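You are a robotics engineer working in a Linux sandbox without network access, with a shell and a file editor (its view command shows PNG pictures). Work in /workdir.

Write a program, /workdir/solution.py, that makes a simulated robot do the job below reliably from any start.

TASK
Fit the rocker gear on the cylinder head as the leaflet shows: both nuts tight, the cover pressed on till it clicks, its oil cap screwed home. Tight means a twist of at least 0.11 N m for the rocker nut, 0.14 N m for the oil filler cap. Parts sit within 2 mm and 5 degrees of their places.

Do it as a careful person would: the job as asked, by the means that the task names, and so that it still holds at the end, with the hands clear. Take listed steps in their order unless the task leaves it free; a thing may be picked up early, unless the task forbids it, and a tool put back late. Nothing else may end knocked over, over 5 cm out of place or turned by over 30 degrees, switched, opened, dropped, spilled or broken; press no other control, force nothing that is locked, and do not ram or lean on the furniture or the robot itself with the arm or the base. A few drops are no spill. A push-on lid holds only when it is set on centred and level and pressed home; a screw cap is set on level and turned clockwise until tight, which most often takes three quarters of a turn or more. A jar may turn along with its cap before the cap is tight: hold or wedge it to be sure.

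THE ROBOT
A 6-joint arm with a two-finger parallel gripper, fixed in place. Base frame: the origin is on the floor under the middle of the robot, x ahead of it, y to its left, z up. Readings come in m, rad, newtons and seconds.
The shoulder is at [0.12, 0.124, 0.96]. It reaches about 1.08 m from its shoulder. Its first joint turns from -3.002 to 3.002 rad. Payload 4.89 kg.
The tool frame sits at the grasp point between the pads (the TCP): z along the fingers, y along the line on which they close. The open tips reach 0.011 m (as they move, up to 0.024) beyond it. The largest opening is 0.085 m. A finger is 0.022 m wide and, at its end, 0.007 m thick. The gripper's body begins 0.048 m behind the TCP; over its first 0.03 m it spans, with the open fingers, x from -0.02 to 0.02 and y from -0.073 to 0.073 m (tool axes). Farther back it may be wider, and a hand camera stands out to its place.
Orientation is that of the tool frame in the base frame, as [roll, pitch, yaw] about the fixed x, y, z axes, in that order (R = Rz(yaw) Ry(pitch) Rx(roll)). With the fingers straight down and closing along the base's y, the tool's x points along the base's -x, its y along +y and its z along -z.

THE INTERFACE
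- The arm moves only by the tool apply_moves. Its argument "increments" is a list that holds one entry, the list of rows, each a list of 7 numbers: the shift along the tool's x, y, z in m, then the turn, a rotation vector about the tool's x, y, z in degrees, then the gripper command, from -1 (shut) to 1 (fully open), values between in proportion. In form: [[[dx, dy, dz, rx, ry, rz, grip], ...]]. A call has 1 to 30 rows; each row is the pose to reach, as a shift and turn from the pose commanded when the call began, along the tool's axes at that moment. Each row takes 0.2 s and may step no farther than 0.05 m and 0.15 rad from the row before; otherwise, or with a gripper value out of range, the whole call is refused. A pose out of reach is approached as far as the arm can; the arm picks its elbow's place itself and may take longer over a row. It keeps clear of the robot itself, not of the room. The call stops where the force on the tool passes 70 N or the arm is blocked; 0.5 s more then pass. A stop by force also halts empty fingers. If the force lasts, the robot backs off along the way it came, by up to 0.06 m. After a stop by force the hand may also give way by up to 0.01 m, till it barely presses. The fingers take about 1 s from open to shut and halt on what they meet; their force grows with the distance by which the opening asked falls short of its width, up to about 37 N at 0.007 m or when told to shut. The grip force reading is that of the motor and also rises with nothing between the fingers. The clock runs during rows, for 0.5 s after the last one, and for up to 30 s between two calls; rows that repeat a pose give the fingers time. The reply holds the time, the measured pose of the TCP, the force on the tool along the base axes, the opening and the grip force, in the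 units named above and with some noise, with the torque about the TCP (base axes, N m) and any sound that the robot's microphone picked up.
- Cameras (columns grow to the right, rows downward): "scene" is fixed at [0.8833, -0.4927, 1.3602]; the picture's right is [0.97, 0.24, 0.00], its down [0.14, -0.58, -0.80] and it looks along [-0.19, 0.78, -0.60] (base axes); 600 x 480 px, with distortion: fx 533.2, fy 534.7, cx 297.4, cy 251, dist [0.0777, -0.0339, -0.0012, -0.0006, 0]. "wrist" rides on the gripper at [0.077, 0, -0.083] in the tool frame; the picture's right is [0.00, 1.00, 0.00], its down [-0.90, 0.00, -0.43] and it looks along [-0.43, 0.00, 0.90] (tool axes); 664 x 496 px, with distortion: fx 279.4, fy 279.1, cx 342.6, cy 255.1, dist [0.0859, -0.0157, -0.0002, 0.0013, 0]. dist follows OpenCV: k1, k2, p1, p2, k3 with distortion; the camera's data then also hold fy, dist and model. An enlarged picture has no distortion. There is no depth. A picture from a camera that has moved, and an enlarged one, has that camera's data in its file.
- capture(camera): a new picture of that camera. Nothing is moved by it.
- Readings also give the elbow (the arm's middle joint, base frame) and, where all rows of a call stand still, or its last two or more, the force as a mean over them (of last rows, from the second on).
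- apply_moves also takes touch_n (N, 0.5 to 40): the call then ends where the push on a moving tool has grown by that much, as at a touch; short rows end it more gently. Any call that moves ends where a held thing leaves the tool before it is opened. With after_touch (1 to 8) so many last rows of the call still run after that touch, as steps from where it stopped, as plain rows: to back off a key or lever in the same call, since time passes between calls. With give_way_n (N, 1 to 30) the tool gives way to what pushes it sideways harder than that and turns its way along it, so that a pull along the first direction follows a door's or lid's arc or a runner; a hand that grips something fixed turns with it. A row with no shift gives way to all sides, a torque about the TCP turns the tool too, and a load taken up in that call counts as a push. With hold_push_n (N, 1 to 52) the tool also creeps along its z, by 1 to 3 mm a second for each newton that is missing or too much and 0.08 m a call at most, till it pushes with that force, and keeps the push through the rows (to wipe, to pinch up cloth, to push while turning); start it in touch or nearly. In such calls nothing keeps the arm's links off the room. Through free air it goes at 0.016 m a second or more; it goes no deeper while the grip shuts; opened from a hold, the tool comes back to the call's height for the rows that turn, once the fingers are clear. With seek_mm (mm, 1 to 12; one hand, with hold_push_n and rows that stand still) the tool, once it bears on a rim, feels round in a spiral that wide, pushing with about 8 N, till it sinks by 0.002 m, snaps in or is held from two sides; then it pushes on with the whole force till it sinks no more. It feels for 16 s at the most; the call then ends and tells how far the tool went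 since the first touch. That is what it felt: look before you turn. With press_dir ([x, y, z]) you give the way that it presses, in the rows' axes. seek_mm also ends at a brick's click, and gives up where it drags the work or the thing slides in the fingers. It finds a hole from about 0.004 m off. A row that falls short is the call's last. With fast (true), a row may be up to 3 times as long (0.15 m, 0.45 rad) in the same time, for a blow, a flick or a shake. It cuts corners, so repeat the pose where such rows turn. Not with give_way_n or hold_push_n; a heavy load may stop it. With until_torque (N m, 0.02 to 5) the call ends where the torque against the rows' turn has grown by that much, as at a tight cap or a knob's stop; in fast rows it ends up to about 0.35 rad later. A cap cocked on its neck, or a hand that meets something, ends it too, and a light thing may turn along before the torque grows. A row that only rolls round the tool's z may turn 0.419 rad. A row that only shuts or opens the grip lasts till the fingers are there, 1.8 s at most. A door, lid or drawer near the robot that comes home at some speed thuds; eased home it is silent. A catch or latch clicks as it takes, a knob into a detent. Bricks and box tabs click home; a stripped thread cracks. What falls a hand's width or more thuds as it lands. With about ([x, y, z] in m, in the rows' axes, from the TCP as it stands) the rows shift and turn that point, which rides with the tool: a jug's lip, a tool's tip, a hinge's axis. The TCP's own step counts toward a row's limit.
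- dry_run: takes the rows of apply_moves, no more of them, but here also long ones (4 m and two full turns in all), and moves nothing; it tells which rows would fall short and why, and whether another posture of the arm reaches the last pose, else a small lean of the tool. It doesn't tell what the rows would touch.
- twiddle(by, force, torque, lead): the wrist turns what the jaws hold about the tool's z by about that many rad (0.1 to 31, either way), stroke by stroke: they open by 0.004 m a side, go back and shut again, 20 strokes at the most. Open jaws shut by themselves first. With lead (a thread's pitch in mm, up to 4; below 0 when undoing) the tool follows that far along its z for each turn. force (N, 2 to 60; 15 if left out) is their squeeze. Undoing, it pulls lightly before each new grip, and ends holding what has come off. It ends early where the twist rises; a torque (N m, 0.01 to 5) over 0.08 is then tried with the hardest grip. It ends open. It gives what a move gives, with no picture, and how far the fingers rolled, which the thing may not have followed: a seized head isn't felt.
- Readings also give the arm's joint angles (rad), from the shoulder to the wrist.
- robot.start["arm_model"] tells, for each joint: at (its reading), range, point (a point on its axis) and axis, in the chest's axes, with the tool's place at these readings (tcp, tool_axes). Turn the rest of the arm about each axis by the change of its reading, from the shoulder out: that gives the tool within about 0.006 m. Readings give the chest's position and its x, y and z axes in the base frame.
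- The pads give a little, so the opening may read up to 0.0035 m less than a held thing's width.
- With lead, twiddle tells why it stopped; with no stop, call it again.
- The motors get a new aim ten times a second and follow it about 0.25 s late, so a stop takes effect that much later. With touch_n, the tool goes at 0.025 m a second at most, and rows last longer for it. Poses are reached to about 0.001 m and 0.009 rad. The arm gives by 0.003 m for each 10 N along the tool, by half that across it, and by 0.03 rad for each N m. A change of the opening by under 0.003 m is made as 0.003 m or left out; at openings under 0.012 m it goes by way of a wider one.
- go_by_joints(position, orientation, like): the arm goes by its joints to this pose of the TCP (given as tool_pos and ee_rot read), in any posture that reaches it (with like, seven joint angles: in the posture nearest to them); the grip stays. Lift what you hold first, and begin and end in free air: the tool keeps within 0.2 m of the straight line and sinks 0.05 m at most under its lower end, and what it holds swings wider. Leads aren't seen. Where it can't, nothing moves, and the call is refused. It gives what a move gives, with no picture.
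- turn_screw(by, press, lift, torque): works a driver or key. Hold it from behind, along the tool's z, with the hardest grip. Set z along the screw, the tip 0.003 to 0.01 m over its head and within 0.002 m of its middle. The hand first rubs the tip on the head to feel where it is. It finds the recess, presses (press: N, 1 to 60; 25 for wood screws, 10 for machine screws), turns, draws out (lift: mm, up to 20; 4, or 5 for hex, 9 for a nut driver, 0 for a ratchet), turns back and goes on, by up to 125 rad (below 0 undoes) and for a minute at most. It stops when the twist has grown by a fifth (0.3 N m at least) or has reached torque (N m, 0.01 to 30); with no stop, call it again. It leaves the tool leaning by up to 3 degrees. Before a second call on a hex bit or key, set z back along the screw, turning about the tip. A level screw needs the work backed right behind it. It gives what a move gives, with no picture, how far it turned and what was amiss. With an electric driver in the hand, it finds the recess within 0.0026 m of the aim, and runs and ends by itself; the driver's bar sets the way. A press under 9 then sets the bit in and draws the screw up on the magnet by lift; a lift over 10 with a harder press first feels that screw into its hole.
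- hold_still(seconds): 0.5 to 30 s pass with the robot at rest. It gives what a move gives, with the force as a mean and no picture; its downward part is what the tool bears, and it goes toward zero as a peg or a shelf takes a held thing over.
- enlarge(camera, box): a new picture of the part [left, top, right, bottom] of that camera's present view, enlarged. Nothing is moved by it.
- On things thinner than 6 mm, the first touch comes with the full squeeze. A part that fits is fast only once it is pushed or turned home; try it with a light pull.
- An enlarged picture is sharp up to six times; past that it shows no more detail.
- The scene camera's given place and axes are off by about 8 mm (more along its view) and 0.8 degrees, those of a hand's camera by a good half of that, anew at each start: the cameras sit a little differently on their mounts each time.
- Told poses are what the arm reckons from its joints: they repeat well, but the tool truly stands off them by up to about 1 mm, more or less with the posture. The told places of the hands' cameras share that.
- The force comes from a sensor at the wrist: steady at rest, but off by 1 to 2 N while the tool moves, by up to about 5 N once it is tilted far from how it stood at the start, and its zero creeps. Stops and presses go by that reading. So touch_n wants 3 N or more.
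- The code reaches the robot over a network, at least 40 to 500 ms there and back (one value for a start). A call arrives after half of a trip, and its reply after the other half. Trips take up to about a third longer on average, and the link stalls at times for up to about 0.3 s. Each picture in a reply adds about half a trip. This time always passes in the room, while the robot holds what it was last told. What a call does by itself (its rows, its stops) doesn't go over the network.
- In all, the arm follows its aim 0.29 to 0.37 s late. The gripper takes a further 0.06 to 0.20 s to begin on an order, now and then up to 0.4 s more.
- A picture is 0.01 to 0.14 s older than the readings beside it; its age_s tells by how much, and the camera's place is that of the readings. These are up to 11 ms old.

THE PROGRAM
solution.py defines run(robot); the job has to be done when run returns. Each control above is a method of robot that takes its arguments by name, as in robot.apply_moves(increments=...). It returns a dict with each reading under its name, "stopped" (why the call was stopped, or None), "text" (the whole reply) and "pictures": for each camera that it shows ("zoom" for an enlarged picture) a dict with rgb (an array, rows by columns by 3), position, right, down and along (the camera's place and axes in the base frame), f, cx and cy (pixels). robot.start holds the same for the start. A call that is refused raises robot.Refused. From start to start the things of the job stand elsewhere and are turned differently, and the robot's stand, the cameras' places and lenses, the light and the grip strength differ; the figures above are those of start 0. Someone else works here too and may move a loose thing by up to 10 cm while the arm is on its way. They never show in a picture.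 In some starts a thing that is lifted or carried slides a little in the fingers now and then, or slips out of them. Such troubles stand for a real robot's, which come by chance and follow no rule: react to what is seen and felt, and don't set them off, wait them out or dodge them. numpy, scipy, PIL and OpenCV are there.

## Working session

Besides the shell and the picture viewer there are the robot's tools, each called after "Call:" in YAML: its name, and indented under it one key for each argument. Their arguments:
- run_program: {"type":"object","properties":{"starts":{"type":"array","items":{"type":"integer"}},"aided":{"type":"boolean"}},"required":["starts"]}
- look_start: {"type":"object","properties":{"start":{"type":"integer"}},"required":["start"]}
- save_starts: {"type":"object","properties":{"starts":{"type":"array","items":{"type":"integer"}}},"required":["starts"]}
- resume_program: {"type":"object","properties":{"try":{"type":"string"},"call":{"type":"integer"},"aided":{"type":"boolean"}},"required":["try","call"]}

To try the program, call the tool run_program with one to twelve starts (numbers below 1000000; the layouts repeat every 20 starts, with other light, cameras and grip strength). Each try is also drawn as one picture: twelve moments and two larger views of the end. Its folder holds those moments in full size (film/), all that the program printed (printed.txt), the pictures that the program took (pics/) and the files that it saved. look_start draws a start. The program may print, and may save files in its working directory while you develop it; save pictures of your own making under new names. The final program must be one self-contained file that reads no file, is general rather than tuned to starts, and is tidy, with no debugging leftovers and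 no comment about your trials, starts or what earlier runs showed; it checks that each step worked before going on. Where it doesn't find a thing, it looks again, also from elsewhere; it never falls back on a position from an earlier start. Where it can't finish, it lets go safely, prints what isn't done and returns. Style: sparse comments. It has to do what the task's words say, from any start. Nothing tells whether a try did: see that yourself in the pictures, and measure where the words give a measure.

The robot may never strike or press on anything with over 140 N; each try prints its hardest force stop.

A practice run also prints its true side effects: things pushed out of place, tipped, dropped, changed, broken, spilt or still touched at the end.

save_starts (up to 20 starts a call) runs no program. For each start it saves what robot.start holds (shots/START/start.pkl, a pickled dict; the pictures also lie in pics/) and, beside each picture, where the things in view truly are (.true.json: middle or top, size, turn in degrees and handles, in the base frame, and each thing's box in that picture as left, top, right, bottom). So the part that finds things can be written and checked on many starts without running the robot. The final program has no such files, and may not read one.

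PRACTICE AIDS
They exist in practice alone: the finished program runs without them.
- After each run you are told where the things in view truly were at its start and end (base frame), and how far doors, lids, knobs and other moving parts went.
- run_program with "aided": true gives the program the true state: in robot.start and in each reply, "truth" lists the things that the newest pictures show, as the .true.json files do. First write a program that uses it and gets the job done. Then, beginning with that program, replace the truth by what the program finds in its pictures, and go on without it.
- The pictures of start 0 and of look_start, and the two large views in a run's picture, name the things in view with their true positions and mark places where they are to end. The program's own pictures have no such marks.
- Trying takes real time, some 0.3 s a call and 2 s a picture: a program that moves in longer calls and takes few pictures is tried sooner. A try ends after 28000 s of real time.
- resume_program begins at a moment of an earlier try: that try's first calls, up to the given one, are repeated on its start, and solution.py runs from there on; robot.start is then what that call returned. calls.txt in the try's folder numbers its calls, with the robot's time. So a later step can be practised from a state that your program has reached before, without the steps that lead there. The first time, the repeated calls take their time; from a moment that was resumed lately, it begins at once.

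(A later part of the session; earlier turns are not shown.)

```bash
cd /workdir; grep -h "RESULT" runs/015_start*/log.txt | cut -d' ' -f4- | tr '\n' ';'; echo; for s in 62 63 75; do echo "--- $s"; n=$(grep -n "stopped: out of reach" runs/015_start$s/log.txt | tail -6 | head -1 | cut -d: -f1); sed -n "$((n-4)),$((n))p" runs/015_start$s/log.txt | cut -c1-250; done
```

```text
ok pushrod 358 s;ok pivot ball 164 s;ok pushrod 198 s;failed gasket 394 s;failed pivot ball 474 s;ok pivot ball 274 s;failed: time cap pivot ball 478 s;failed pushrod 230 s;ok pushrod 479 s;failed pushrod 154 s;ok pivot ball 240 s;ok pushrod 206 s;ok pushrod 166 s;ok pivot ball 255 s;failed gasket 319 s;ok rocker nut 356 s;ok rocker cover 280 s;ok pivot ball 244 s;failed: time cap pivot ball 479 s;failed gasket 196 s;ok pushrod 213 s;failed pushrod 386 s;
--- 62
[302 1048s] locate pushrod False q 0.36/0.13 credits -0.44@90 -0.49@88 -0.68@89 -0.69@90 views 3 at [210.   40.3  -0.1] yaw 50.7 tilt 90.0 true-est [-424.1  219.1   40. ] yaw -70.0 tilt 0 cpu 7.5
[308 1072s] locate pushrod False q 0.32/0.20 credits 0.19@93 0.17@85 -0.23@58 -0.37@73 views 3 at [-104.8   74.2    3.1] yaw -179.0 tilt 93.0 true-est [-225.6  -27.5   36.8] yaw -70.0 tilt 0 cpu 7.0
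[310 1080s] by_colour pushrod 0.80 0.80 0.74 (-310.25 -223.70 -11.43 | -4.7 -9.7 44.8) true-est [96.3 71.2 12.1] yaw -45.0 tilt 0 cpu 3.8
[313 1092s] PRINT the arm was stopped: out of reach; trying again
[315 1096s] PRINT the arm was stopped: out of reach; trying again
--- 63
[211 675s] picked o 6.80 g 32 in hand (-0.29 0.00 91.69 | 46.6 -173.9 -0.0)
[211 675s] DROP pushrod at [-283.  -98.   91.] height 51 step carry from head 248
[212 675s]   . apply_moves {} F [0.9 1.  1. ] Mz 0.000 o 12.8 g 0 
[212 677s] PRINT the part left the fingers; trying again
[222 697s] PRINT the arm was stopped: out of reach; trying again
--- 75
[544 1525s] locate pivot ball False q 0.40/0.23 credits 0.32@93 0.23@115 -0.38@116 -0.79@63 views 3 at [129.7  49.2   6.5] yaw -162.6 tilt 93.4 true-est [-64.8 166.4   1.2] yaw 144.0 tilt 90 cpu 22.1
[550 1547s] locate pivot ball False q 0.25/0.19 credits 0.16@129 -0.07@156 -0.19@154 -0.20@157 views 3 at [191.1  69.2  90.5] yaw 1.6 tilt 129.3 true-est [-168.5   99.   -84.8] yaw -135.0 tilt 0 cpu 10.3
[557 1575s] locate pivot ball False q 0.34/0.24 credits 0.20@105 0.16@127 0.10@122 -0.03@56 views 3 at [182.1  65.9  89.6] yaw 14.3 tilt 105.2 true-est [-172.5   90.3  -83.9] yaw -135.0 tilt 0 cpu 8.5
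[559 1585s] by_colour pivot ball 1.32 1.19 1.09 (134.91 -171.05 7.60 | 81.6 -40.0 -41.3) true-est [94.2  9.5 -0.1] yaw 144.0 tilt 90 cpu 2.2
[564 1604s] PRINT the arm was stopped: out of reach; trying again
```

```bash
cd /workdir; for s in 60 65 75; do echo "--- $s"; awk '/===== 9/,/RESULT/' runs/015_start$s/log.txt | grep -v "picked\|PRINT the part\|=====" | cut -c1-200 | head -13; done
```

```text
--- 60
[303 834s] NOT SHOWN pushrod 0.05/58 [-2.53  2.37  0.02  0.81  0.02  0.01] true-est [ -1.9  90.4 -40.8] yaw -72.0 tilt 90
[309 848s] locate pushrod False q 0.88/0.18 credits 0.24@90 0.20@90 0.18@90 0.03@84 views 3 at [-79.    8.1   1.8] yaw 140.9 tilt 90.0 true-est [-21.  105.    3.5] yaw -72.0 tilt 90 cpu 6.2
[311 857s] by_change pushrod 1.19 1.18 0.96 0.79 0.62 (-68.75 40.45 0.20 | 55.6 -17.0 42.9) true-est [-30.3 115.5 -16.9] yaw -72.0 tilt 90 cpu 6.8
[313 867s] by_change pushrod 1.03 1.01 0.96 0.73 0.64 (-163.85 -124.88 -5.66 | -30.9 5.6 39.2) true-est [121.2 122.5 -23.5] yaw -72.0 tilt 90 cpu 6.6
[319 891s] locate pushrod False q 0.50/0.39 credits 0.19@60 0.11@90 0.01@64 -0.13@69 views 3 at [-56.6  -1.3  19.9] yaw 6.4 tilt 59.6 true-est [-30.2 127.4 -14.5] yaw -72.0 tilt 90 cpu 9.6
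[325 920s] locate pushrod False q 0.40/0.11 credits 0.20@90 0.05@90 0.05@90 0.05@90 views 3 at [-22.4 158.4  11. ] yaw 50.9 tilt 90.0 true-est [-167.2   38.5   -5.7] yaw -72.0 tilt 90 cpu 20.0
[331 944s] locate pushrod False q 0.08/0.05 credits 0.01@0 -0.33@27 -1.68@30 -2.27@21 views 3 at [-179.1  -99.3   40.3] yaw -0.4 tilt 0.0 true-est [125.7 110.4 -35.1] yaw -72.0 tilt 90 cpu 9.4
[333 951s] by_colour pushrod 1.06 1.06 (-353.09 -207.75 -8.76 | 83.4 -57.0 -86.6) true-est [353.5  35.8  12.7] yaw -72.0 tilt 90 cpu 3.9
[339 972s] locate pushrod False q 0.25/0.12 credits 0.20@10 0.10@90 0.10@90 0.09@90 views 3 at [-385.9 -206.9   29.6] yaw 0.6 tilt 9.7 true-est [348.2  40.6 -24.5] yaw -72.0 tilt 90 cpu 7.6
[345 992s] locate pushrod False q 0.13/0.05 credits 0.10@6 0.03@90 0.02@90 0.01@90 views 3 at [-377.4 -203.5   28. ] yaw -0.1 tilt 5.7 true-est [339.7  44.2 -22.9] yaw -72.0 tilt 90 cpu 7.0
[347 1001s] by_colour pushrod 1.00 0.55 (-182.55 34.04 3.45 | 26.2 115.2 111.2) true-est [-3.7  0.2  3.2] yaw -72.0 tilt 90 cpu 3.6
[351 1016s] locate pushrod True q 0.89/0.73 credits 0.83@90 0.51@90 0.37@90 0.37@90 views 2 at [-167.8   67.2    3.3] yaw 102.6 tilt 90.0 true-est [0.2 0.4 2. ] yaw -72.0 tilt 90 cpu 3.6
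[351 1016s] SEEK pushrod True
--- 65
[380 1003s] locate gasket True q 0.84/0.81 credits 0.83@0 0.83@0 0.24@0 0.11@0 views 2 at [-225.6   44.4   11.5] yaw -45.0 tilt 0.0 true-est [ 0.   0.8 -0.3] yaw -45.0 tilt 0 cpu 1.8
[380 1003s] plan (0.00 -44.10 25.24 | 0.0 180.0 0.0) w 9.0 spare 8 lean 0/0 roll 1.20/0.18 stretch 0.687 cpu 1.9
[385 1016s] close_in False off [ 0.41  0.25 -0.39]
[387 1020s] DROP gasket at [-226.   45.   37.] height 35 step carry from head 201
[388 1020s]   . apply_moves {} F [-0.3  0.4 -0.7] Mz 0.010 o 13.7 g 0 
[399 1045s] locate gasket False q 0.52/0.35 credits 0.45@0 0.25@11 0.25@11 0.23@12 views 3 at [-217.    44.5   11.5] yaw -44.6 tilt 0.0 true-est [-6.1  6.8 -0.4] yaw -45.0 tilt 0 cpu 12.4
[401 1061s] by_change gasket 1.00 0.87 0.77 0.62 (-254.07 82.66 3.99 | -63.0 47.5 64.5) true-est [ -8.  -47.4   6.7] yaw -45.0 tilt 0 cpu 24.7
[403 1089s] by_change gasket 1.11 1.03 0.99 0.70 (-212.72 85.48 5.07 | -62.8 50.0 65.9) true-est [-39.2 -20.1   5.7] yaw -45.0 tilt 0 cpu 26.0
[408 1136s] locate gasket True q 0.85/0.80 credits 0.83@0 0.83@0 0.00@0 -0.00@0 views 2 at [-226.1   44.5   11.7] yaw 135.4 tilt 0.0 true-est [ 0.4  0.4 -0.6] yaw -45.0 tilt 0 cpu 8.7
[408 1136s] SEEK gasket True
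[410 1141s] NOT SHOWN pivot ball 0.28/39 [ 2.59  1.07 -0.15 -0.07  0.18 -0.04] true-est [ 2.5  0.5 -2.4] yaw -10.0 tilt 0
[414 1149s] locate pivot ball True q 0.87/0.83 credits 0.86@0 0.86@0 0.85@0 0.49@180 views 2 at [-98.8 -38.6   5.3] yaw 12.3 tilt 0.0 true-est [ 0.5  0.2 -0.2] yaw -10.0 tilt 0 cpu 1.7
[414 1149s] plan (0.00 44.10 25.24 | 180.0 -0.0 0.0) w 9.0 spare 8 lean 0/0 roll 1.19/0.18 stretch 0.687 cpu 1.9
--- 75
[276 805s] locate gasket True q 0.79/0.74 credits 0.77@0 0.77@0 0.29@0 0.29@0 views 2 at [-225.7   45.4   11.9] yaw -134.5 tilt 0.0 true-est [-0.1  0.2 -0.3] yaw -135.0 tilt 0 cpu 2.0
[276 805s] plan (0.00 -44.10 25.24 | 0.0 180.0 0.0) w 9.0 spare 8 lean 0/0 roll 1.19/0.85 stretch 0.623 cpu 2.3
[280 816s]   . apply_moves {'touch_n': 5} F [ 0.3 -0.3  1.4] Mz 0.000 o 25.2 g 0 stopped in row 7: TOUCH
[280 818s] close_in True off [  1.7    2.67 -11.57]
[280 818s] PRINT the fingers met something on the way to the gasket; trying again
[288 833s] locate gasket True q 0.85/0.81 credits 0.83@0 0.83@0 0.27@2 0.22@0 views 2 at [-225.6   45.1   11.8] yaw -134.4 tilt 0.0 true-est [ 0.1 -0.  -0.2] yaw -135.0 tilt 0 cpu 2.0
[288 833s] plan (0.00 -44.10 25.24 | 0.0 180.0 0.0) w 9.0 spare 8 lean 0/0 roll 1.18/0.85 stretch 0.623 cpu 2.4
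[293 849s] close_in False off [ 0.95 -0.18  0.01]
[295 852s] PRINT the fingers missed the gasket; trying again
[303 867s] locate gasket True q 0.86/0.84 credits 0.85@0 0.85@0 0.28@2 0.22@0 views 2 at [-225.7   44.9   12.1] yaw -134.4 tilt 0.0 true-est [ 0.3 -0.2 -0.5] yaw -135.0 tilt 0 cpu 2.0
[303 867s] plan (0.00 -44.10 25.24 | 0.0 180.0 0.0) w 9.0 spare 8 lean 0/0 roll 1.18/0.85 stretch 0.623 cpu 2.2
[308 882s] close_in False off [ 0.7   0.35 -0.85]
[310 886s] PRINT the fingers missed the gasket; trying again
```

```bash
cd /workdir; ls; wc -l src/*.py; ls runs
```

```text
__pycache__
dev
pics
runs
shots
solution.py
src
start0
  227 src/a_geom.py
  202 src/b_parts.py
  236 src/c_view.py
  166 src/d_arm.py
  161 src/e_bench.py
  190 src/f_look.py
  267 src/g_find.py
  358 src/h_job.py
 1807 total
002_start0
003_start0
004_start0
005_start0
006_start0
007_start0
008_start0
009_start0
010_start0
010_start15
010_start3
010_start7
011_start20
011_start21
011_start22
011_start23
011_start24
011_start25
011_start26
011_start27
011_start28
011_start29
012_start40
012_start42
012_start45
012_start47
013_start41
013_start43
013_start44
013_start46
014_start48
014_start49
014_start50
014_start51
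014_start52
014_start53
014_start54
014_start57
015_start60
015_start62
015_start63
015_start65
015_start75
```

```bash
cd /workdir; cat src/a_geom.py src/b_parts.py
```

```text
"""Fits the rocker gear on the cylinder head: guide plate, pushrods, rocker arms, pivot balls,
nuts, gasket, cover and oil cap. Parts are found by fitting edge models to the pictures."""
from collections import namedtuple
from functools import lru_cache

import cv2
import numpy as np
from scipy.optimize import least_squares
from scipy.spatial.transform import Rotation

MM = 1e-3
UP = np.array([0.0, 0.0, 1.0])
rad = np.radians
norm = np.linalg.norm


# ---------------------------------------------------------------- poses

def unit(v):
    return v / max(norm(v), 1e-12)


def turn(v):
    return cv2.Rodrigues(np.asarray(v, float))[0]


def turn_of(R):
    return Rotation.from_matrix(R).as_rotvec()


def pose(p=(0, 0, 0), R=None):
    T = np.eye(4)
    T[:3, 3] = p
    if R is not None:
        T[:3, :3] = R
    return T


def flat(x, y, z, yaw=0.0):
    return pose((x, y, z), turn((0, 0, yaw)))


def mm(x, y, z, yaw=0.0):
    return flat(x * MM, y * MM, z * MM, yaw)


def inv(T):
    return pose(-T[:3, :3].T @ T[:3, 3], T[:3, :3].T)


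def apply(T, points):
    return np.asarray(points) @ T[:3, :3].T + T[:3, 3]


def moved(T, shift):
    return pose(T[:3, 3] + shift, T[:3, :3])


def nudged(T, x):
    """T shifted by x[:3] and turned about its own origin by x[3:], both in the outer axes."""
    return pose(T[:3, 3] + x[:3], turn(x[3:6]) @ T[:3, :3])


def gap(A, B):
    return np.r_[B[:3, 3] - A[:3, 3], turn_of(B[:3, :3] @ A[:3, :3].T)]


def yaw_of(T):
    return np.arctan2(T[1, 0] - T[0, 1], T[0, 0] + T[1, 1])


def tilt_of(T):
    return np.arccos(np.clip(T[2, 2], -1, 1))


def angle(a, b):
    return np.arctan2(norm(np.cross(a, b)), a @ b)


def wrap(a, period=2 * np.pi):
    return (a + period / 2) % period - period / 2


def swing(a, b):
    """The least turn that takes direction a to direction b."""
    axis = np.cross(a, b)
    if norm(axis) < 1e-9 and a @ b < 0:
        axis = np.cross(a, (0.6, 0.64, 0.48))
    return turn(unit(axis) * angle(a, b))


# ---------------------------------------------------------------- solids (drawn in mm)

def disc(r, x=0, y=0, n=32):
    a = np.arange(n) * 2 * np.pi / n
    r = r * (1 + (np.pi / n) ** 2 / 3)
    return np.c_[x + r * np.cos(a), y + r * np.sin(a)]


def oblong(w, h, r=0, x=0, y=0):
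    a = np.linspace(0, np.pi / 2, 6 if r else 1)
    return np.vstack([np.c_[x + sx * (w / 2 - r) + r * np.cos(a + k * np.pi / 2),
                            y + sy * (h / 2 - r) + r * np.sin(a + k * np.pi / 2)]
                      for k, (sx, sy) in enumerate(((1, 1), (-1, 1), (-1, -1), (1, -1)))])


def hexagon(flats, x=0, y=0):
    a = np.arange(6) * np.pi / 3
    return np.c_[x + flats / 3 ** 0.5 * np.cos(a), y + flats / 3 ** 0.5 * np.sin(a)]


class Solid:
    """A convex outline drawn out from z0 to z1. `show` names the edges that pictures show:
    t top, b bottom, s sides."""

    def __init__(self, outline, z0, z1, show="ts", top=None, holes=(), frame=None):
        top = outline if top is None else top
        frame = np.eye(4) if frame is None else frame
        self.low = apply(frame, np.c_[outline, np.full(len(outline), z0)] * MM)
        self.high = apply(frame, np.c_[top, np.full(len(top), z1)] * MM)
        side = np.cross(np.roll(self.low, -1, 0) - self.low, self.high - self.low)
        self.side = side / norm(side, axis=1)[:, None]
        axis = frame[:3, 2]
        self.normals = np.vstack([self.side, axis, -axis])
        self.offsets = np.r_[(self.side * self.low).sum(1), axis @ self.high[0], -axis @ self.low[0]]
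        corners = np.r_[self.low, self.high]
        self.least, self.most = corners.min(0), corners.max(0)
        self.middle, self.radius = (self.least + self.most) / 2, norm(self.most - self.least) / 2
        self.show, self.holes = show, list(holes)

    def span(self, points, rays, grow):
        room = self.offsets + grow - points @ self.normals.T
        rate = rays @ self.normals.T
        t = room / np.where(np.abs(rate) < 1e-12, 1e-12, rate)
        return np.where(rate < 0, t, -np.inf).max(1), np.where(rate >= 0, t, np.inf).min(1)

    def blocks(self, points, rays, grow):
        hit = np.zeros(len(points), bool)
        d = self.middle - points
        along = np.clip((d * rays).sum(1) / (rays * rays).sum(1), 0, 1)
        near = np.flatnonzero(norm(d - along[:, None] * rays, axis=1) < self.radius + grow)
        if len(near):
            t0, t1 = self.span(points[near], rays[near], grow)
            t0, t1 = np.maximum(t0, 0), np.minimum(t1, 1)
            inside = t0 < t1
            for hole in self.holes:
                h0, h1 = hole.span(points[near], rays[near], abs(grow))
                inside &= ~((h0 <= t0) & (h1 >= t1))
            hit[near] = inside
        return hit

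    def distance(self, points):
        d = (points @ self.normals.T - self.offsets).max(1)
        for hole in self.holes:
            d = np.maximum(d, -(points @ hole.normals[:-2].T - hole.offsets[:-2]).max(1))
        return d

    def skin(self, step):
        """Points all over the surface, about step apart."""
        def between(a, b):
            return np.linspace(a, b, int(np.ceil(norm(b - a, axis=-1).max() / step)) + 1)

        rings = np.r_[between(self.low, self.high),
                      between(self.low, self.low * 0 + self.low.mean(0)),
                      between(self.high, self.high * 0 + self.high.mean(0))]
        points = between(rings, np.roll(rings, 1, 1)).reshape(-1, 3)
        points = points[np.unique(np.round(points / step * 1.5), axis=0, return_index=True)[1]]
        points = np.r_[points, self.low, self.high]
        return points[self.distance(points) < 1e-5]


class Model:
    """step: the spacing of edge points; halo: how much more it hides; rough: how far its true edges stray."""

    def __init__(self, *solids, step=1.0, halo=-0.15, rough=0.25):
        self.solids, self.step, self.halo, self.rough = solids, step * MM, halo * MM, rough * MM
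        edges = []
        for solid in solids:
            for s in [solid] + solid.holes:
                none = np.zeros((len(s.low), 6))
                for key, ring in (("t", s.high), ("b", s.low)):
                    if key in s.show:
                        edges.append(np.c_[ring, np.roll(ring, -1, 0), none])
                if "s" in s.show:
                    edges.append(np.c_[s.low, s.high, s.side, np.roll(s.side, 1, 0)])
        edges = np.vstack(edges) if edges else np.zeros((0, 12))
        self.a, self.b, self.n1, self.n2 = np.split(edges, 4, axis=1)
        self.sharp = (self.n1 * self.n2).sum(1) < 0.8
        self.length = norm(self.b - self.a, axis=1)
        self.corners = np.vstack([np.vstack([s.low, s.high]) for s in solids])
        self.middle = (self.corners.min(0) + self.corners.max(0)) / 2
        self.radius = norm(self.corners - self.middle, axis=1).max()

    def hides(self, points, eye, grow=-0.15 * MM):
        hidden = np.zeros(len(points), bool)
        for solid in self.solids:
            rest = np.flatnonzero(~hidden)
            hidden[rest] = solid.blocks(points[rest], eye - points[rest], grow)
        return hidden

    def distance(self, points, far):
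        """Each point's distance from the model, or far where it is more than that."""
        d = np.full(len(points), far)
        for solid in self.solids:
            near = ((points > solid.least - far) & (points < solid.most + far)).all(1)
            if near.any():
                d[near] = np.minimum(d[near], solid.distance(points[near]))
        return d

    @lru_cache(None)
    def skin(self, step=4.0):
        return np.vstack([solid.skin(step * MM) for solid in self.solids])

    def edge_points(self, eye, step=None):
        """Points on the edges that are seen from eye, and the edges' directions there."""
        ray = eye - self.a
        drawn = np.flatnonzero(self.sharp | ((ray * self.n1).sum(1) * (ray * self.n2).sum(1) < 0))
        ends = np.cumsum(self.length[drawn])
        step = step or self.step
        at = np.arange(step / 2, ends[-1], step)
        k = np.searchsorted(ends, at)
        edge = drawn[k]
        share = 1 - (ends[k] - at) / self.length[edge]
        way = self.b[edge] - self.a[edge]
        points = self.a[edge] + share[:, None] * way
        seen = ~self.hides(points, eye)
        return points[seen], (way / self.length[edge, None])[seen]


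# ---------------------------------------------------------------- the things and the hand

SIDEWAYS = pose(R=np.array([[0, 0, 1], [1, 0, 0], [0, 1, 0.0]]))
STUD_TOP, RIM_TOP, BOARD_THICKNESS = 116, 71, 12


def head_model():
    solids = [Solid(oblong(160, 132, 8), 0, 8, "t"),
              Solid(oblong(112, 98, 10), 8, 60, "t", holes=[Solid(disc(4, x, 23), 8, 60, "t") for x in (-22, 22)]),
              Solid(oblong(92, 78, 7), 60, RIM_TOP, "tb", holes=[Solid(oblong(86, 72, 4), 60, RIM_TOP, "t")]),
              Solid(oblong(12, 40, 0, 0, -65), 26, 40, "")]
    for x in (-22, 22):
        solids += [Solid(disc(3.8, x, 3), 66, STUD_TOP - 1, "s"),
                   Solid(disc(3.8, x, 3), STUD_TOP - 1, STUD_TOP, "t", top=disc(2.8, x, 3)),
                   Solid(disc(7.4, x, 3), 60, 65.8, "t"),
                   Solid(disc(11, x, -21), 85, 87.5, "t"), Solid(disc(10, x, -21, 12), 60, 85, ""),
                   Solid(disc(3.1, x, -21), 87.5, 94, "t"), Solid(oblong(11.7, 4.6, 0, x, 30.6), 60, 65.7, "t")]
    return Model(*solids, step=2)


def board_model():
    solids = [Solid(oblong(730, 340), -BOARD_THICKNESS, 0, "t"), Solid(oblong(730, 10, 0, 0, 165), 0, 18, "t")]
    solids += [Solid(oblong(28, 28, 2, x, -105), 0, 30, "t", holes=[Solid(disc(4.5, x, -105), 0, 30, "")]) for x in (-300, -245)]
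    solids += [Solid(disc(7, x, -20, 12), 0, 8, "") for x in (150, 210)]
    solids += [Solid(oblong(8, 44, 0, -165 + x, -105), 0, 10, "") for x in (-11, 11)]
    solids += [Solid(oblong(8, 109, 0, -225 + x, 45), 0, 10, "") for x in (-28, 28)]
    return Model(*solids, step=6)


def arm_model():
    wall = np.array([(-28.8, 2.8), (25, 2.8), (25, 12.8), (11.2, 16.5), (-8.5, 16.5), (-28.8, 7.5)])
    return Model(Solid(oblong(16.7, 54, 0, 0, -2), 2.8, 5.05, "t", holes=[Solid(disc(4.35), 2.8, 5.05, "tb")]),
                 Solid(wall, 8.37, 10, "tb", frame=SIDEWAYS), Solid(wall, -10, -8.37, "tb", frame=SIDEWAYS),
                 Solid(oblong(16.7, 2.1, 0, 0, 23.95), 5.05, 12.5, "t"),
                 Solid(disc(5.2, 0, 18), 5.05, 9, "tb", top=disc(2, 0, 18)),
                 Solid(oblong(16, 10, 0, 0, 20), 0, 2.8, ""), Solid(oblong(16, 10, 0, 0, -24), 0, 2.8, ""), step=0.8)


def cover_model():
    hollow = [Solid(oblong(93.4, 79.4, 5), 0, 64, "")]
    return Model(Solid(oblong(111, 97, 14), 0, 2, "t", holes=hollow), Solid(oblong(97, 83, 7), 2, 64, "bs", holes=hollow),
                 Solid(oblong(97, 83, 7), 64, 66.8, "s", top=oblong(94.7, 80.7, 6)),
                 Solid(oblong(94.7, 80.7, 6), 66.8, 68, "s", top=oblong(89, 75, 3)),
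                 Solid(disc(14.9), 68, 83, "sb"),
                 Solid(disc(14.9), 83, 84, "t", top=disc(14.1), holes=[Solid(disc(11.6), 83, 84, "t")]),
                 *[Solid(oblong(66, 3, 0, 0, y), 68, 69, "t") for y in (-27, 27)], step=1.5)


HEAD, BOARD = head_model(), board_model()
ROOM = Model(Solid(oblong(3000, 3000), -200, -BOARD_THICKNESS, ""),
             Solid(oblong(900, 300, 0, 0, 338), -BOARD_THICKNESS, 270, "", top=oblong(900, 300, 0, 0, 535)))
PLATE = Model(Solid(oblong(64, 38, 5), 0, 3, "tb",
                    holes=[Solid(disc(4.25, x, y), 0, 3, "tb") for x in (-22, 22) for y in (-10, 10)]),
              Solid(oblong(3.8, 29.7, 1), 3, 18, "bs"),
              Solid(oblong(3.8, 29.7, 1), 18, 19, "t", top=oblong(1.8, 27.7, 0.3)))
ROD = Model(Solid(disc(3.47), 0.6, 79.4, "s"), Solid(disc(2.9), 0, 0.6, "b", top=disc(3.47)),
            Solid(disc(3.47), 79.4, 80, "t", top=disc(2.9)), step=0.7, rough=0.3)
ARM = arm_model()
BALL = Model(Solid(disc(7.5), 3, 10, "ts", holes=[Solid(disc(4.25), 0, 10, "t")]),
             Solid(disc(5.5), 0, 3, "b", top=disc(7.5), holes=[Solid(disc(4.25), 0, 10, "b")]), step=0.5, rough=0.3)
NUT = Model(Solid(hexagon(16), 3, 19, "tsb", holes=[Solid(disc(4.3), 0, 19, "t")]),
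            Solid(disc(6.9), 0, 3, "bs", holes=[Solid(disc(4.3), 0, 19, "b")]), step=0.6)
GASKET = Model(Solid(oblong(111.3, 97.3, 14), 0, 3, "tb", holes=[Solid(oblong(93.2, 79.2, 5), 0, 3, "tb")]), step=2)
COVER = cover_model()
CAP = Model(Solid(disc(19.25), 0, 14, "sb", holes=[Solid(disc(15.6), 0, 14, "b")]), Solid(disc(19.25), 14, 16, "st"),
            Solid(disc(19.25), 16, 17, "t", top=disc(18.2)), rough=0.5)


def tip_of(opening):
    """How far the fingertips reach beyond the TCP."""
    return (np.sqrt(57.15 ** 2 - (opening / MM / 2 - 5.3) ** 2) - 32.9) * MM


@lru_cache(None)
def hand_model(opening_mm):
    o, t = opening_mm / 2, tip_of(opening_mm * MM) / MM
    solids = []
    for s in (-1, 1):
        def strip(width, y0, y1):
            return oblong(width, y1 - y0, 0, 0, s * (y0 + y1) / 2)

        solids += [Solid(strip(22, o, o + 6.5), t - 37, t, ""), Solid(strip(15, o + 6.5, o + 13), t - 37, t - 6, ""),
                   Solid(strip(28, o, o + 13), t - 50, t - 37, ""),
                   Solid(strip(15, o + 13, o + 26), t - 43, t - 37, "", top=strip(15, o + 13, o + 16)),
                   Solid(strip(28, 42, 63 + o / 4), -72 - o / 3, t - 43, "", top=strip(28, o + 13, o + 27)),
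                   Solid(strip(38, 6, 20), -78, t - 50, "", top=strip(30, o, o + 13))]
    solids += [Solid(oblong(42, 82), -80, -47, "", top=oblong(40, 46)), Solid(disc(40, n=12), -260, -80, ""),
               Solid(oblong(26, 34, 0, -41, 0), -120, -79, "")]
    return Model(*solids, halo=1.0)


@lru_cache(None)
def hand_skin(opening_mm):
    camera = Solid(oblong(34, 28, 0, 83, 0), -112, -77), Solid(oblong(40, 14, 0, 55, 0), -122, -98)
    return np.vstack([s.skin(4 * MM if s.radius < 25 * MM else 9 * MM if s.radius < 80 * MM else 25 * MM)
                      for s in hand_model(opening_mm).solids + camera])


Grasp = namedtuple("Grasp", "tool width square cost")


def grasps(point, lines, width, depths, cost=0.0, leans=range(-170, 181, 10), sides=(0,)):
    """Tool poses in a part's frame. The pads close on point along each line (a heading in degrees,
    or a direction), lean about it, reach depth beyond the point and stand to one side of it."""
    found = []
    for line in lines:
        across = np.array([np.cos(rad(line)), np.sin(rad(line)), 0] if np.isscalar(line) else line, float)
        straight = -UP if abs(across[2]) < 0.9 else np.array([0.0, 1.0, 0.0])
        for lean in leans:
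            along = turn(across * rad(lean)) @ straight
            axes = np.c_[np.cross(across, along), across, along]
            for k, depth in enumerate(depths):
                for side in sides:
                    place = np.array(point) * MM + axes @ (side * MM, 0, depth * MM - tip_of(width * MM))
                    found.append(Grasp(pose(place, axes), width * MM, along[2] < -0.9999 and not side,
                                       cost + 0.3 * k + 0.05 * abs(side) + min(abs(lean), 50) / 60))
    return found


class Kind:
    """turns: how often the part repeats about its axis, 0 if it is round. rests: the turns (degrees)
    that lay it on a side or upside down."""

    def __init__(self, name, model, colour, turns, rests, *grips, pitch=0, torque=0, ends_alike=False):
        self.name, self.model, self.colour, self.turns = name, model, colour, turns
        self.pitch, self.torque = pitch, torque
        self.rests = [turn(rad(r)) for r in [(0, 0, 0)] + rests]
        self.twins = [np.eye(4)] + [pose(2 * model.middle, turn(rad(UPSIDE_DOWN)))] * ends_alike
        self.holds = np.array([twin @ g.tool for twin in self.twins for g in sum(grips, [])])
        self.grasps = sum(grips, []) * len(self.twins)
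        self.tools = np.array([g.tool for g in self.grasps])
        self.costs = np.array([g.cost for g in self.grasps])
        self.outermost = np.array([[(x, y, tip_of(g.width), 1) for x in (-0.011, 0.011) for y in (-g.width / 2, g.width / 2)]
                                   + [(0.1, 0, -0.072, 1)] for g in self.grasps])

    @lru_cache(None)
    def tumbles(self):
        """Turns spread evenly over all the ways in which the part can lie."""
        step = rad(9 if self.model.radius > 0.03 and not self.turns else 18)
        spins = np.arange(0, 2 * np.pi / self.turns - 0.1, step) if self.turns else [0]
        return [turn(UP * heading) @ turn((tilt, 0, 0)) @ turn(UP * (spin - heading))
                for tilt in np.arange(0, np.pi / len(self.twins) + 0.01, step)
                for heading in np.linspace(0, 2 * np.pi, max(round(2 * np.pi * np.sin(tilt) / step), 1), endpoint=False)
                for spin in spins]


ALL_ROUND, ENDWAYS = range(0, 360, 15), [(0, 0, 1), (0, 0, -1)]
ON_SIDE, UPSIDE_DOWN = (90, 0, 0), (180, 0, 0)
LEANING, SLIGHTLY = [a for a in range(-170, 181, 10) if a], (-25, -10, -5, 0, 5, 10, 25)
GUIDE_PLATE = Kind(
    "guide plate", PLATE, "grey", 2, [(0, 55, 0), (0, 152, 0)],
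    *[grasps((0, y, 13), (0, 180), 3.8, (5, 2), abs(y) / 30) for y in (-8, -5, 5, 8)],
    *[grasps((x, 0, 1.5), (90, 270), 38, (2, 0), 2, LEANING, (-8, 0, 8)) for x in (-15, 0, 15)])
PUSHROD = Kind(
    "pushrod", ROD, "grey", 0, [ON_SIDE],
    grasps((0, 0, 72), ALL_ROUND, 7, (4, 2), 0, range(-40, 41, 10)),
    grasps((0, 0, 72), (0, 180), 7, (2, 1.5, 1), 1, (-55, -45, -35, 35, 45, 55), (-9.5, 9.5)),
    *[grasps((0, 0, z), (0, 180), 7, (2, 1), 2, (-90, -75, -60, 60, 75, 90)) for z in (44, 56, 68, 80)], ends_alike=True)
ROCKER_ARM = Kind(
    "rocker arm", ARM, "yellow", 1, [(0, 90, 0), (0, -90, 0), UPSIDE_DOWN],
    *[grasps((0, y, 10), (0, 180), 20, (5, 2, 0), abs(y) / 20) for y in (0, -7, 7, -14, 14)],
    grasps((0, -2, 5.5), (90, 270), 54, (2, 0, -2, -4), 2, LEANING, (-6, -3, 0, 3, 6)))
PIVOT_BALL = Kind(
    "pivot ball", BALL, "grey", 0, [ON_SIDE, UPSIDE_DOWN],
    grasps((0, 0, 7), ALL_ROUND, 15, (2.5,)),
    grasps((0, 0, 6.5), ALL_ROUND, 15, (1, -1), 1, LEANING, (-8, -5, 0, 5, 8)),
    grasps((0, 0, 5), ENDWAYS, 10, (3, 0), 2, ALL_ROUND, (-6, 0, 6)))
ROCKER_NUT = Kind(
    "rocker nut", NUT, "grey", 6, [ON_SIDE, UPSIDE_DOWN],
    grasps((0, 0, 12), range(30, 360, 60), 16, (5, 2, 0)),
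    grasps((0, 0, 12), range(0, 360, 60), 18.4, (3, 1, -1), 1, LEANING, (-3, 0, 3)),
    grasps((0, 0, 9.5), ENDWAYS, 19, (4, 0, -3), 1, ALL_ROUND, (-6, 0, 6)), pitch=1.25, torque=0.18)
CORK_GASKET = Kind(
    "gasket", GASKET, "brown", 2, [],
    *[grasps((x, y, 1.5), (90, 270), 9, (1.5, 0.5), abs(x) / 20, SLIGHTLY) for x in (-25, 0, 25) for y in (-44.1, 44.1)],
    *[grasps((x, y, 1.5), (0, 180), 9, (1.5, 0.5), 1 + abs(y) / 20, SLIGHTLY) for x in (-51.1, 51.1) for y in (-18, 0, 18)],
    ends_alike=True)
ROCKER_COVER = Kind(
    "rocker cover", COVER, "red", 2, [(84, 0, 0), (0, 84, 0)],
    grasps((0, 0, 78), ALL_ROUND, 29.8, (6, 4, 2), 0, range(-50, 51, 5)))
OIL_CAP = Kind(
    "oil cap", CAP, "yellow", 0, [ON_SIDE, UPSIDE_DOWN],
    grasps((0, 0, 10), ALL_ROUND, 38.6, (5, 2, 0)),
    grasps((0, 0, 9), ALL_ROUND, 38.6, (2, -1), 1, LEANING, (-7, 7)),
    grasps((0, 0, 8.5), ENDWAYS, 17, (8, 2), 2, ALL_ROUND), pitch=3, torque=0.22)

# entry: the height over the seat at which the part meets the head; release: where it is let go
Step = namedtuple("Step", "kind seat entry release")
STEPS = [Step(GUIDE_PLATE, mm(0, 13, 66), 50 * MM, 0),
         *[Step(PUSHROD, mm(x, 23, 14), 55 * MM, 0) for x in (-22, 22)],
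         *[Step(ROCKER_ARM, mm(x, 3, 91.2), 22 * MM, 0) for x in (-22, 22)],
         *[Step(PIVOT_BALL, mm(x, 3, 96.2), 19.8 * MM, 10 * MM) for x in (-22, 22)],
         *[Step(ROCKER_NUT, mm(x, 3, 106.2), 9.8 * MM, 0) for x in (-22, 22)],
         Step(CORK_GASKET, mm(0, 0, 60), 11 * MM, 13 * MM),
         Step(ROCKER_COVER, mm(0, 0, 63), 8 * MM, 0),
         Step(OIL_CAP, mm(0, 0, 138.5), 8.5 * MM, 0)]
ON_STANDS = [(GUIDE_PLATE, mm(-165, -105, 10)), (CORK_GASKET, mm(-225, 45, 10)),
             (PUSHROD, mm(-300, -105, 0)), (PUSHROD, mm(-245, -105, 0)),
             (PIVOT_BALL, mm(150, -20, 8)), (PIVOT_BALL, mm(210, -20, 8))]
LOOSE = [ROCKER_COVER, OIL_CAP, ROCKER_ARM, ROCKER_ARM, ROCKER_NUT, ROCKER_NUT]
```

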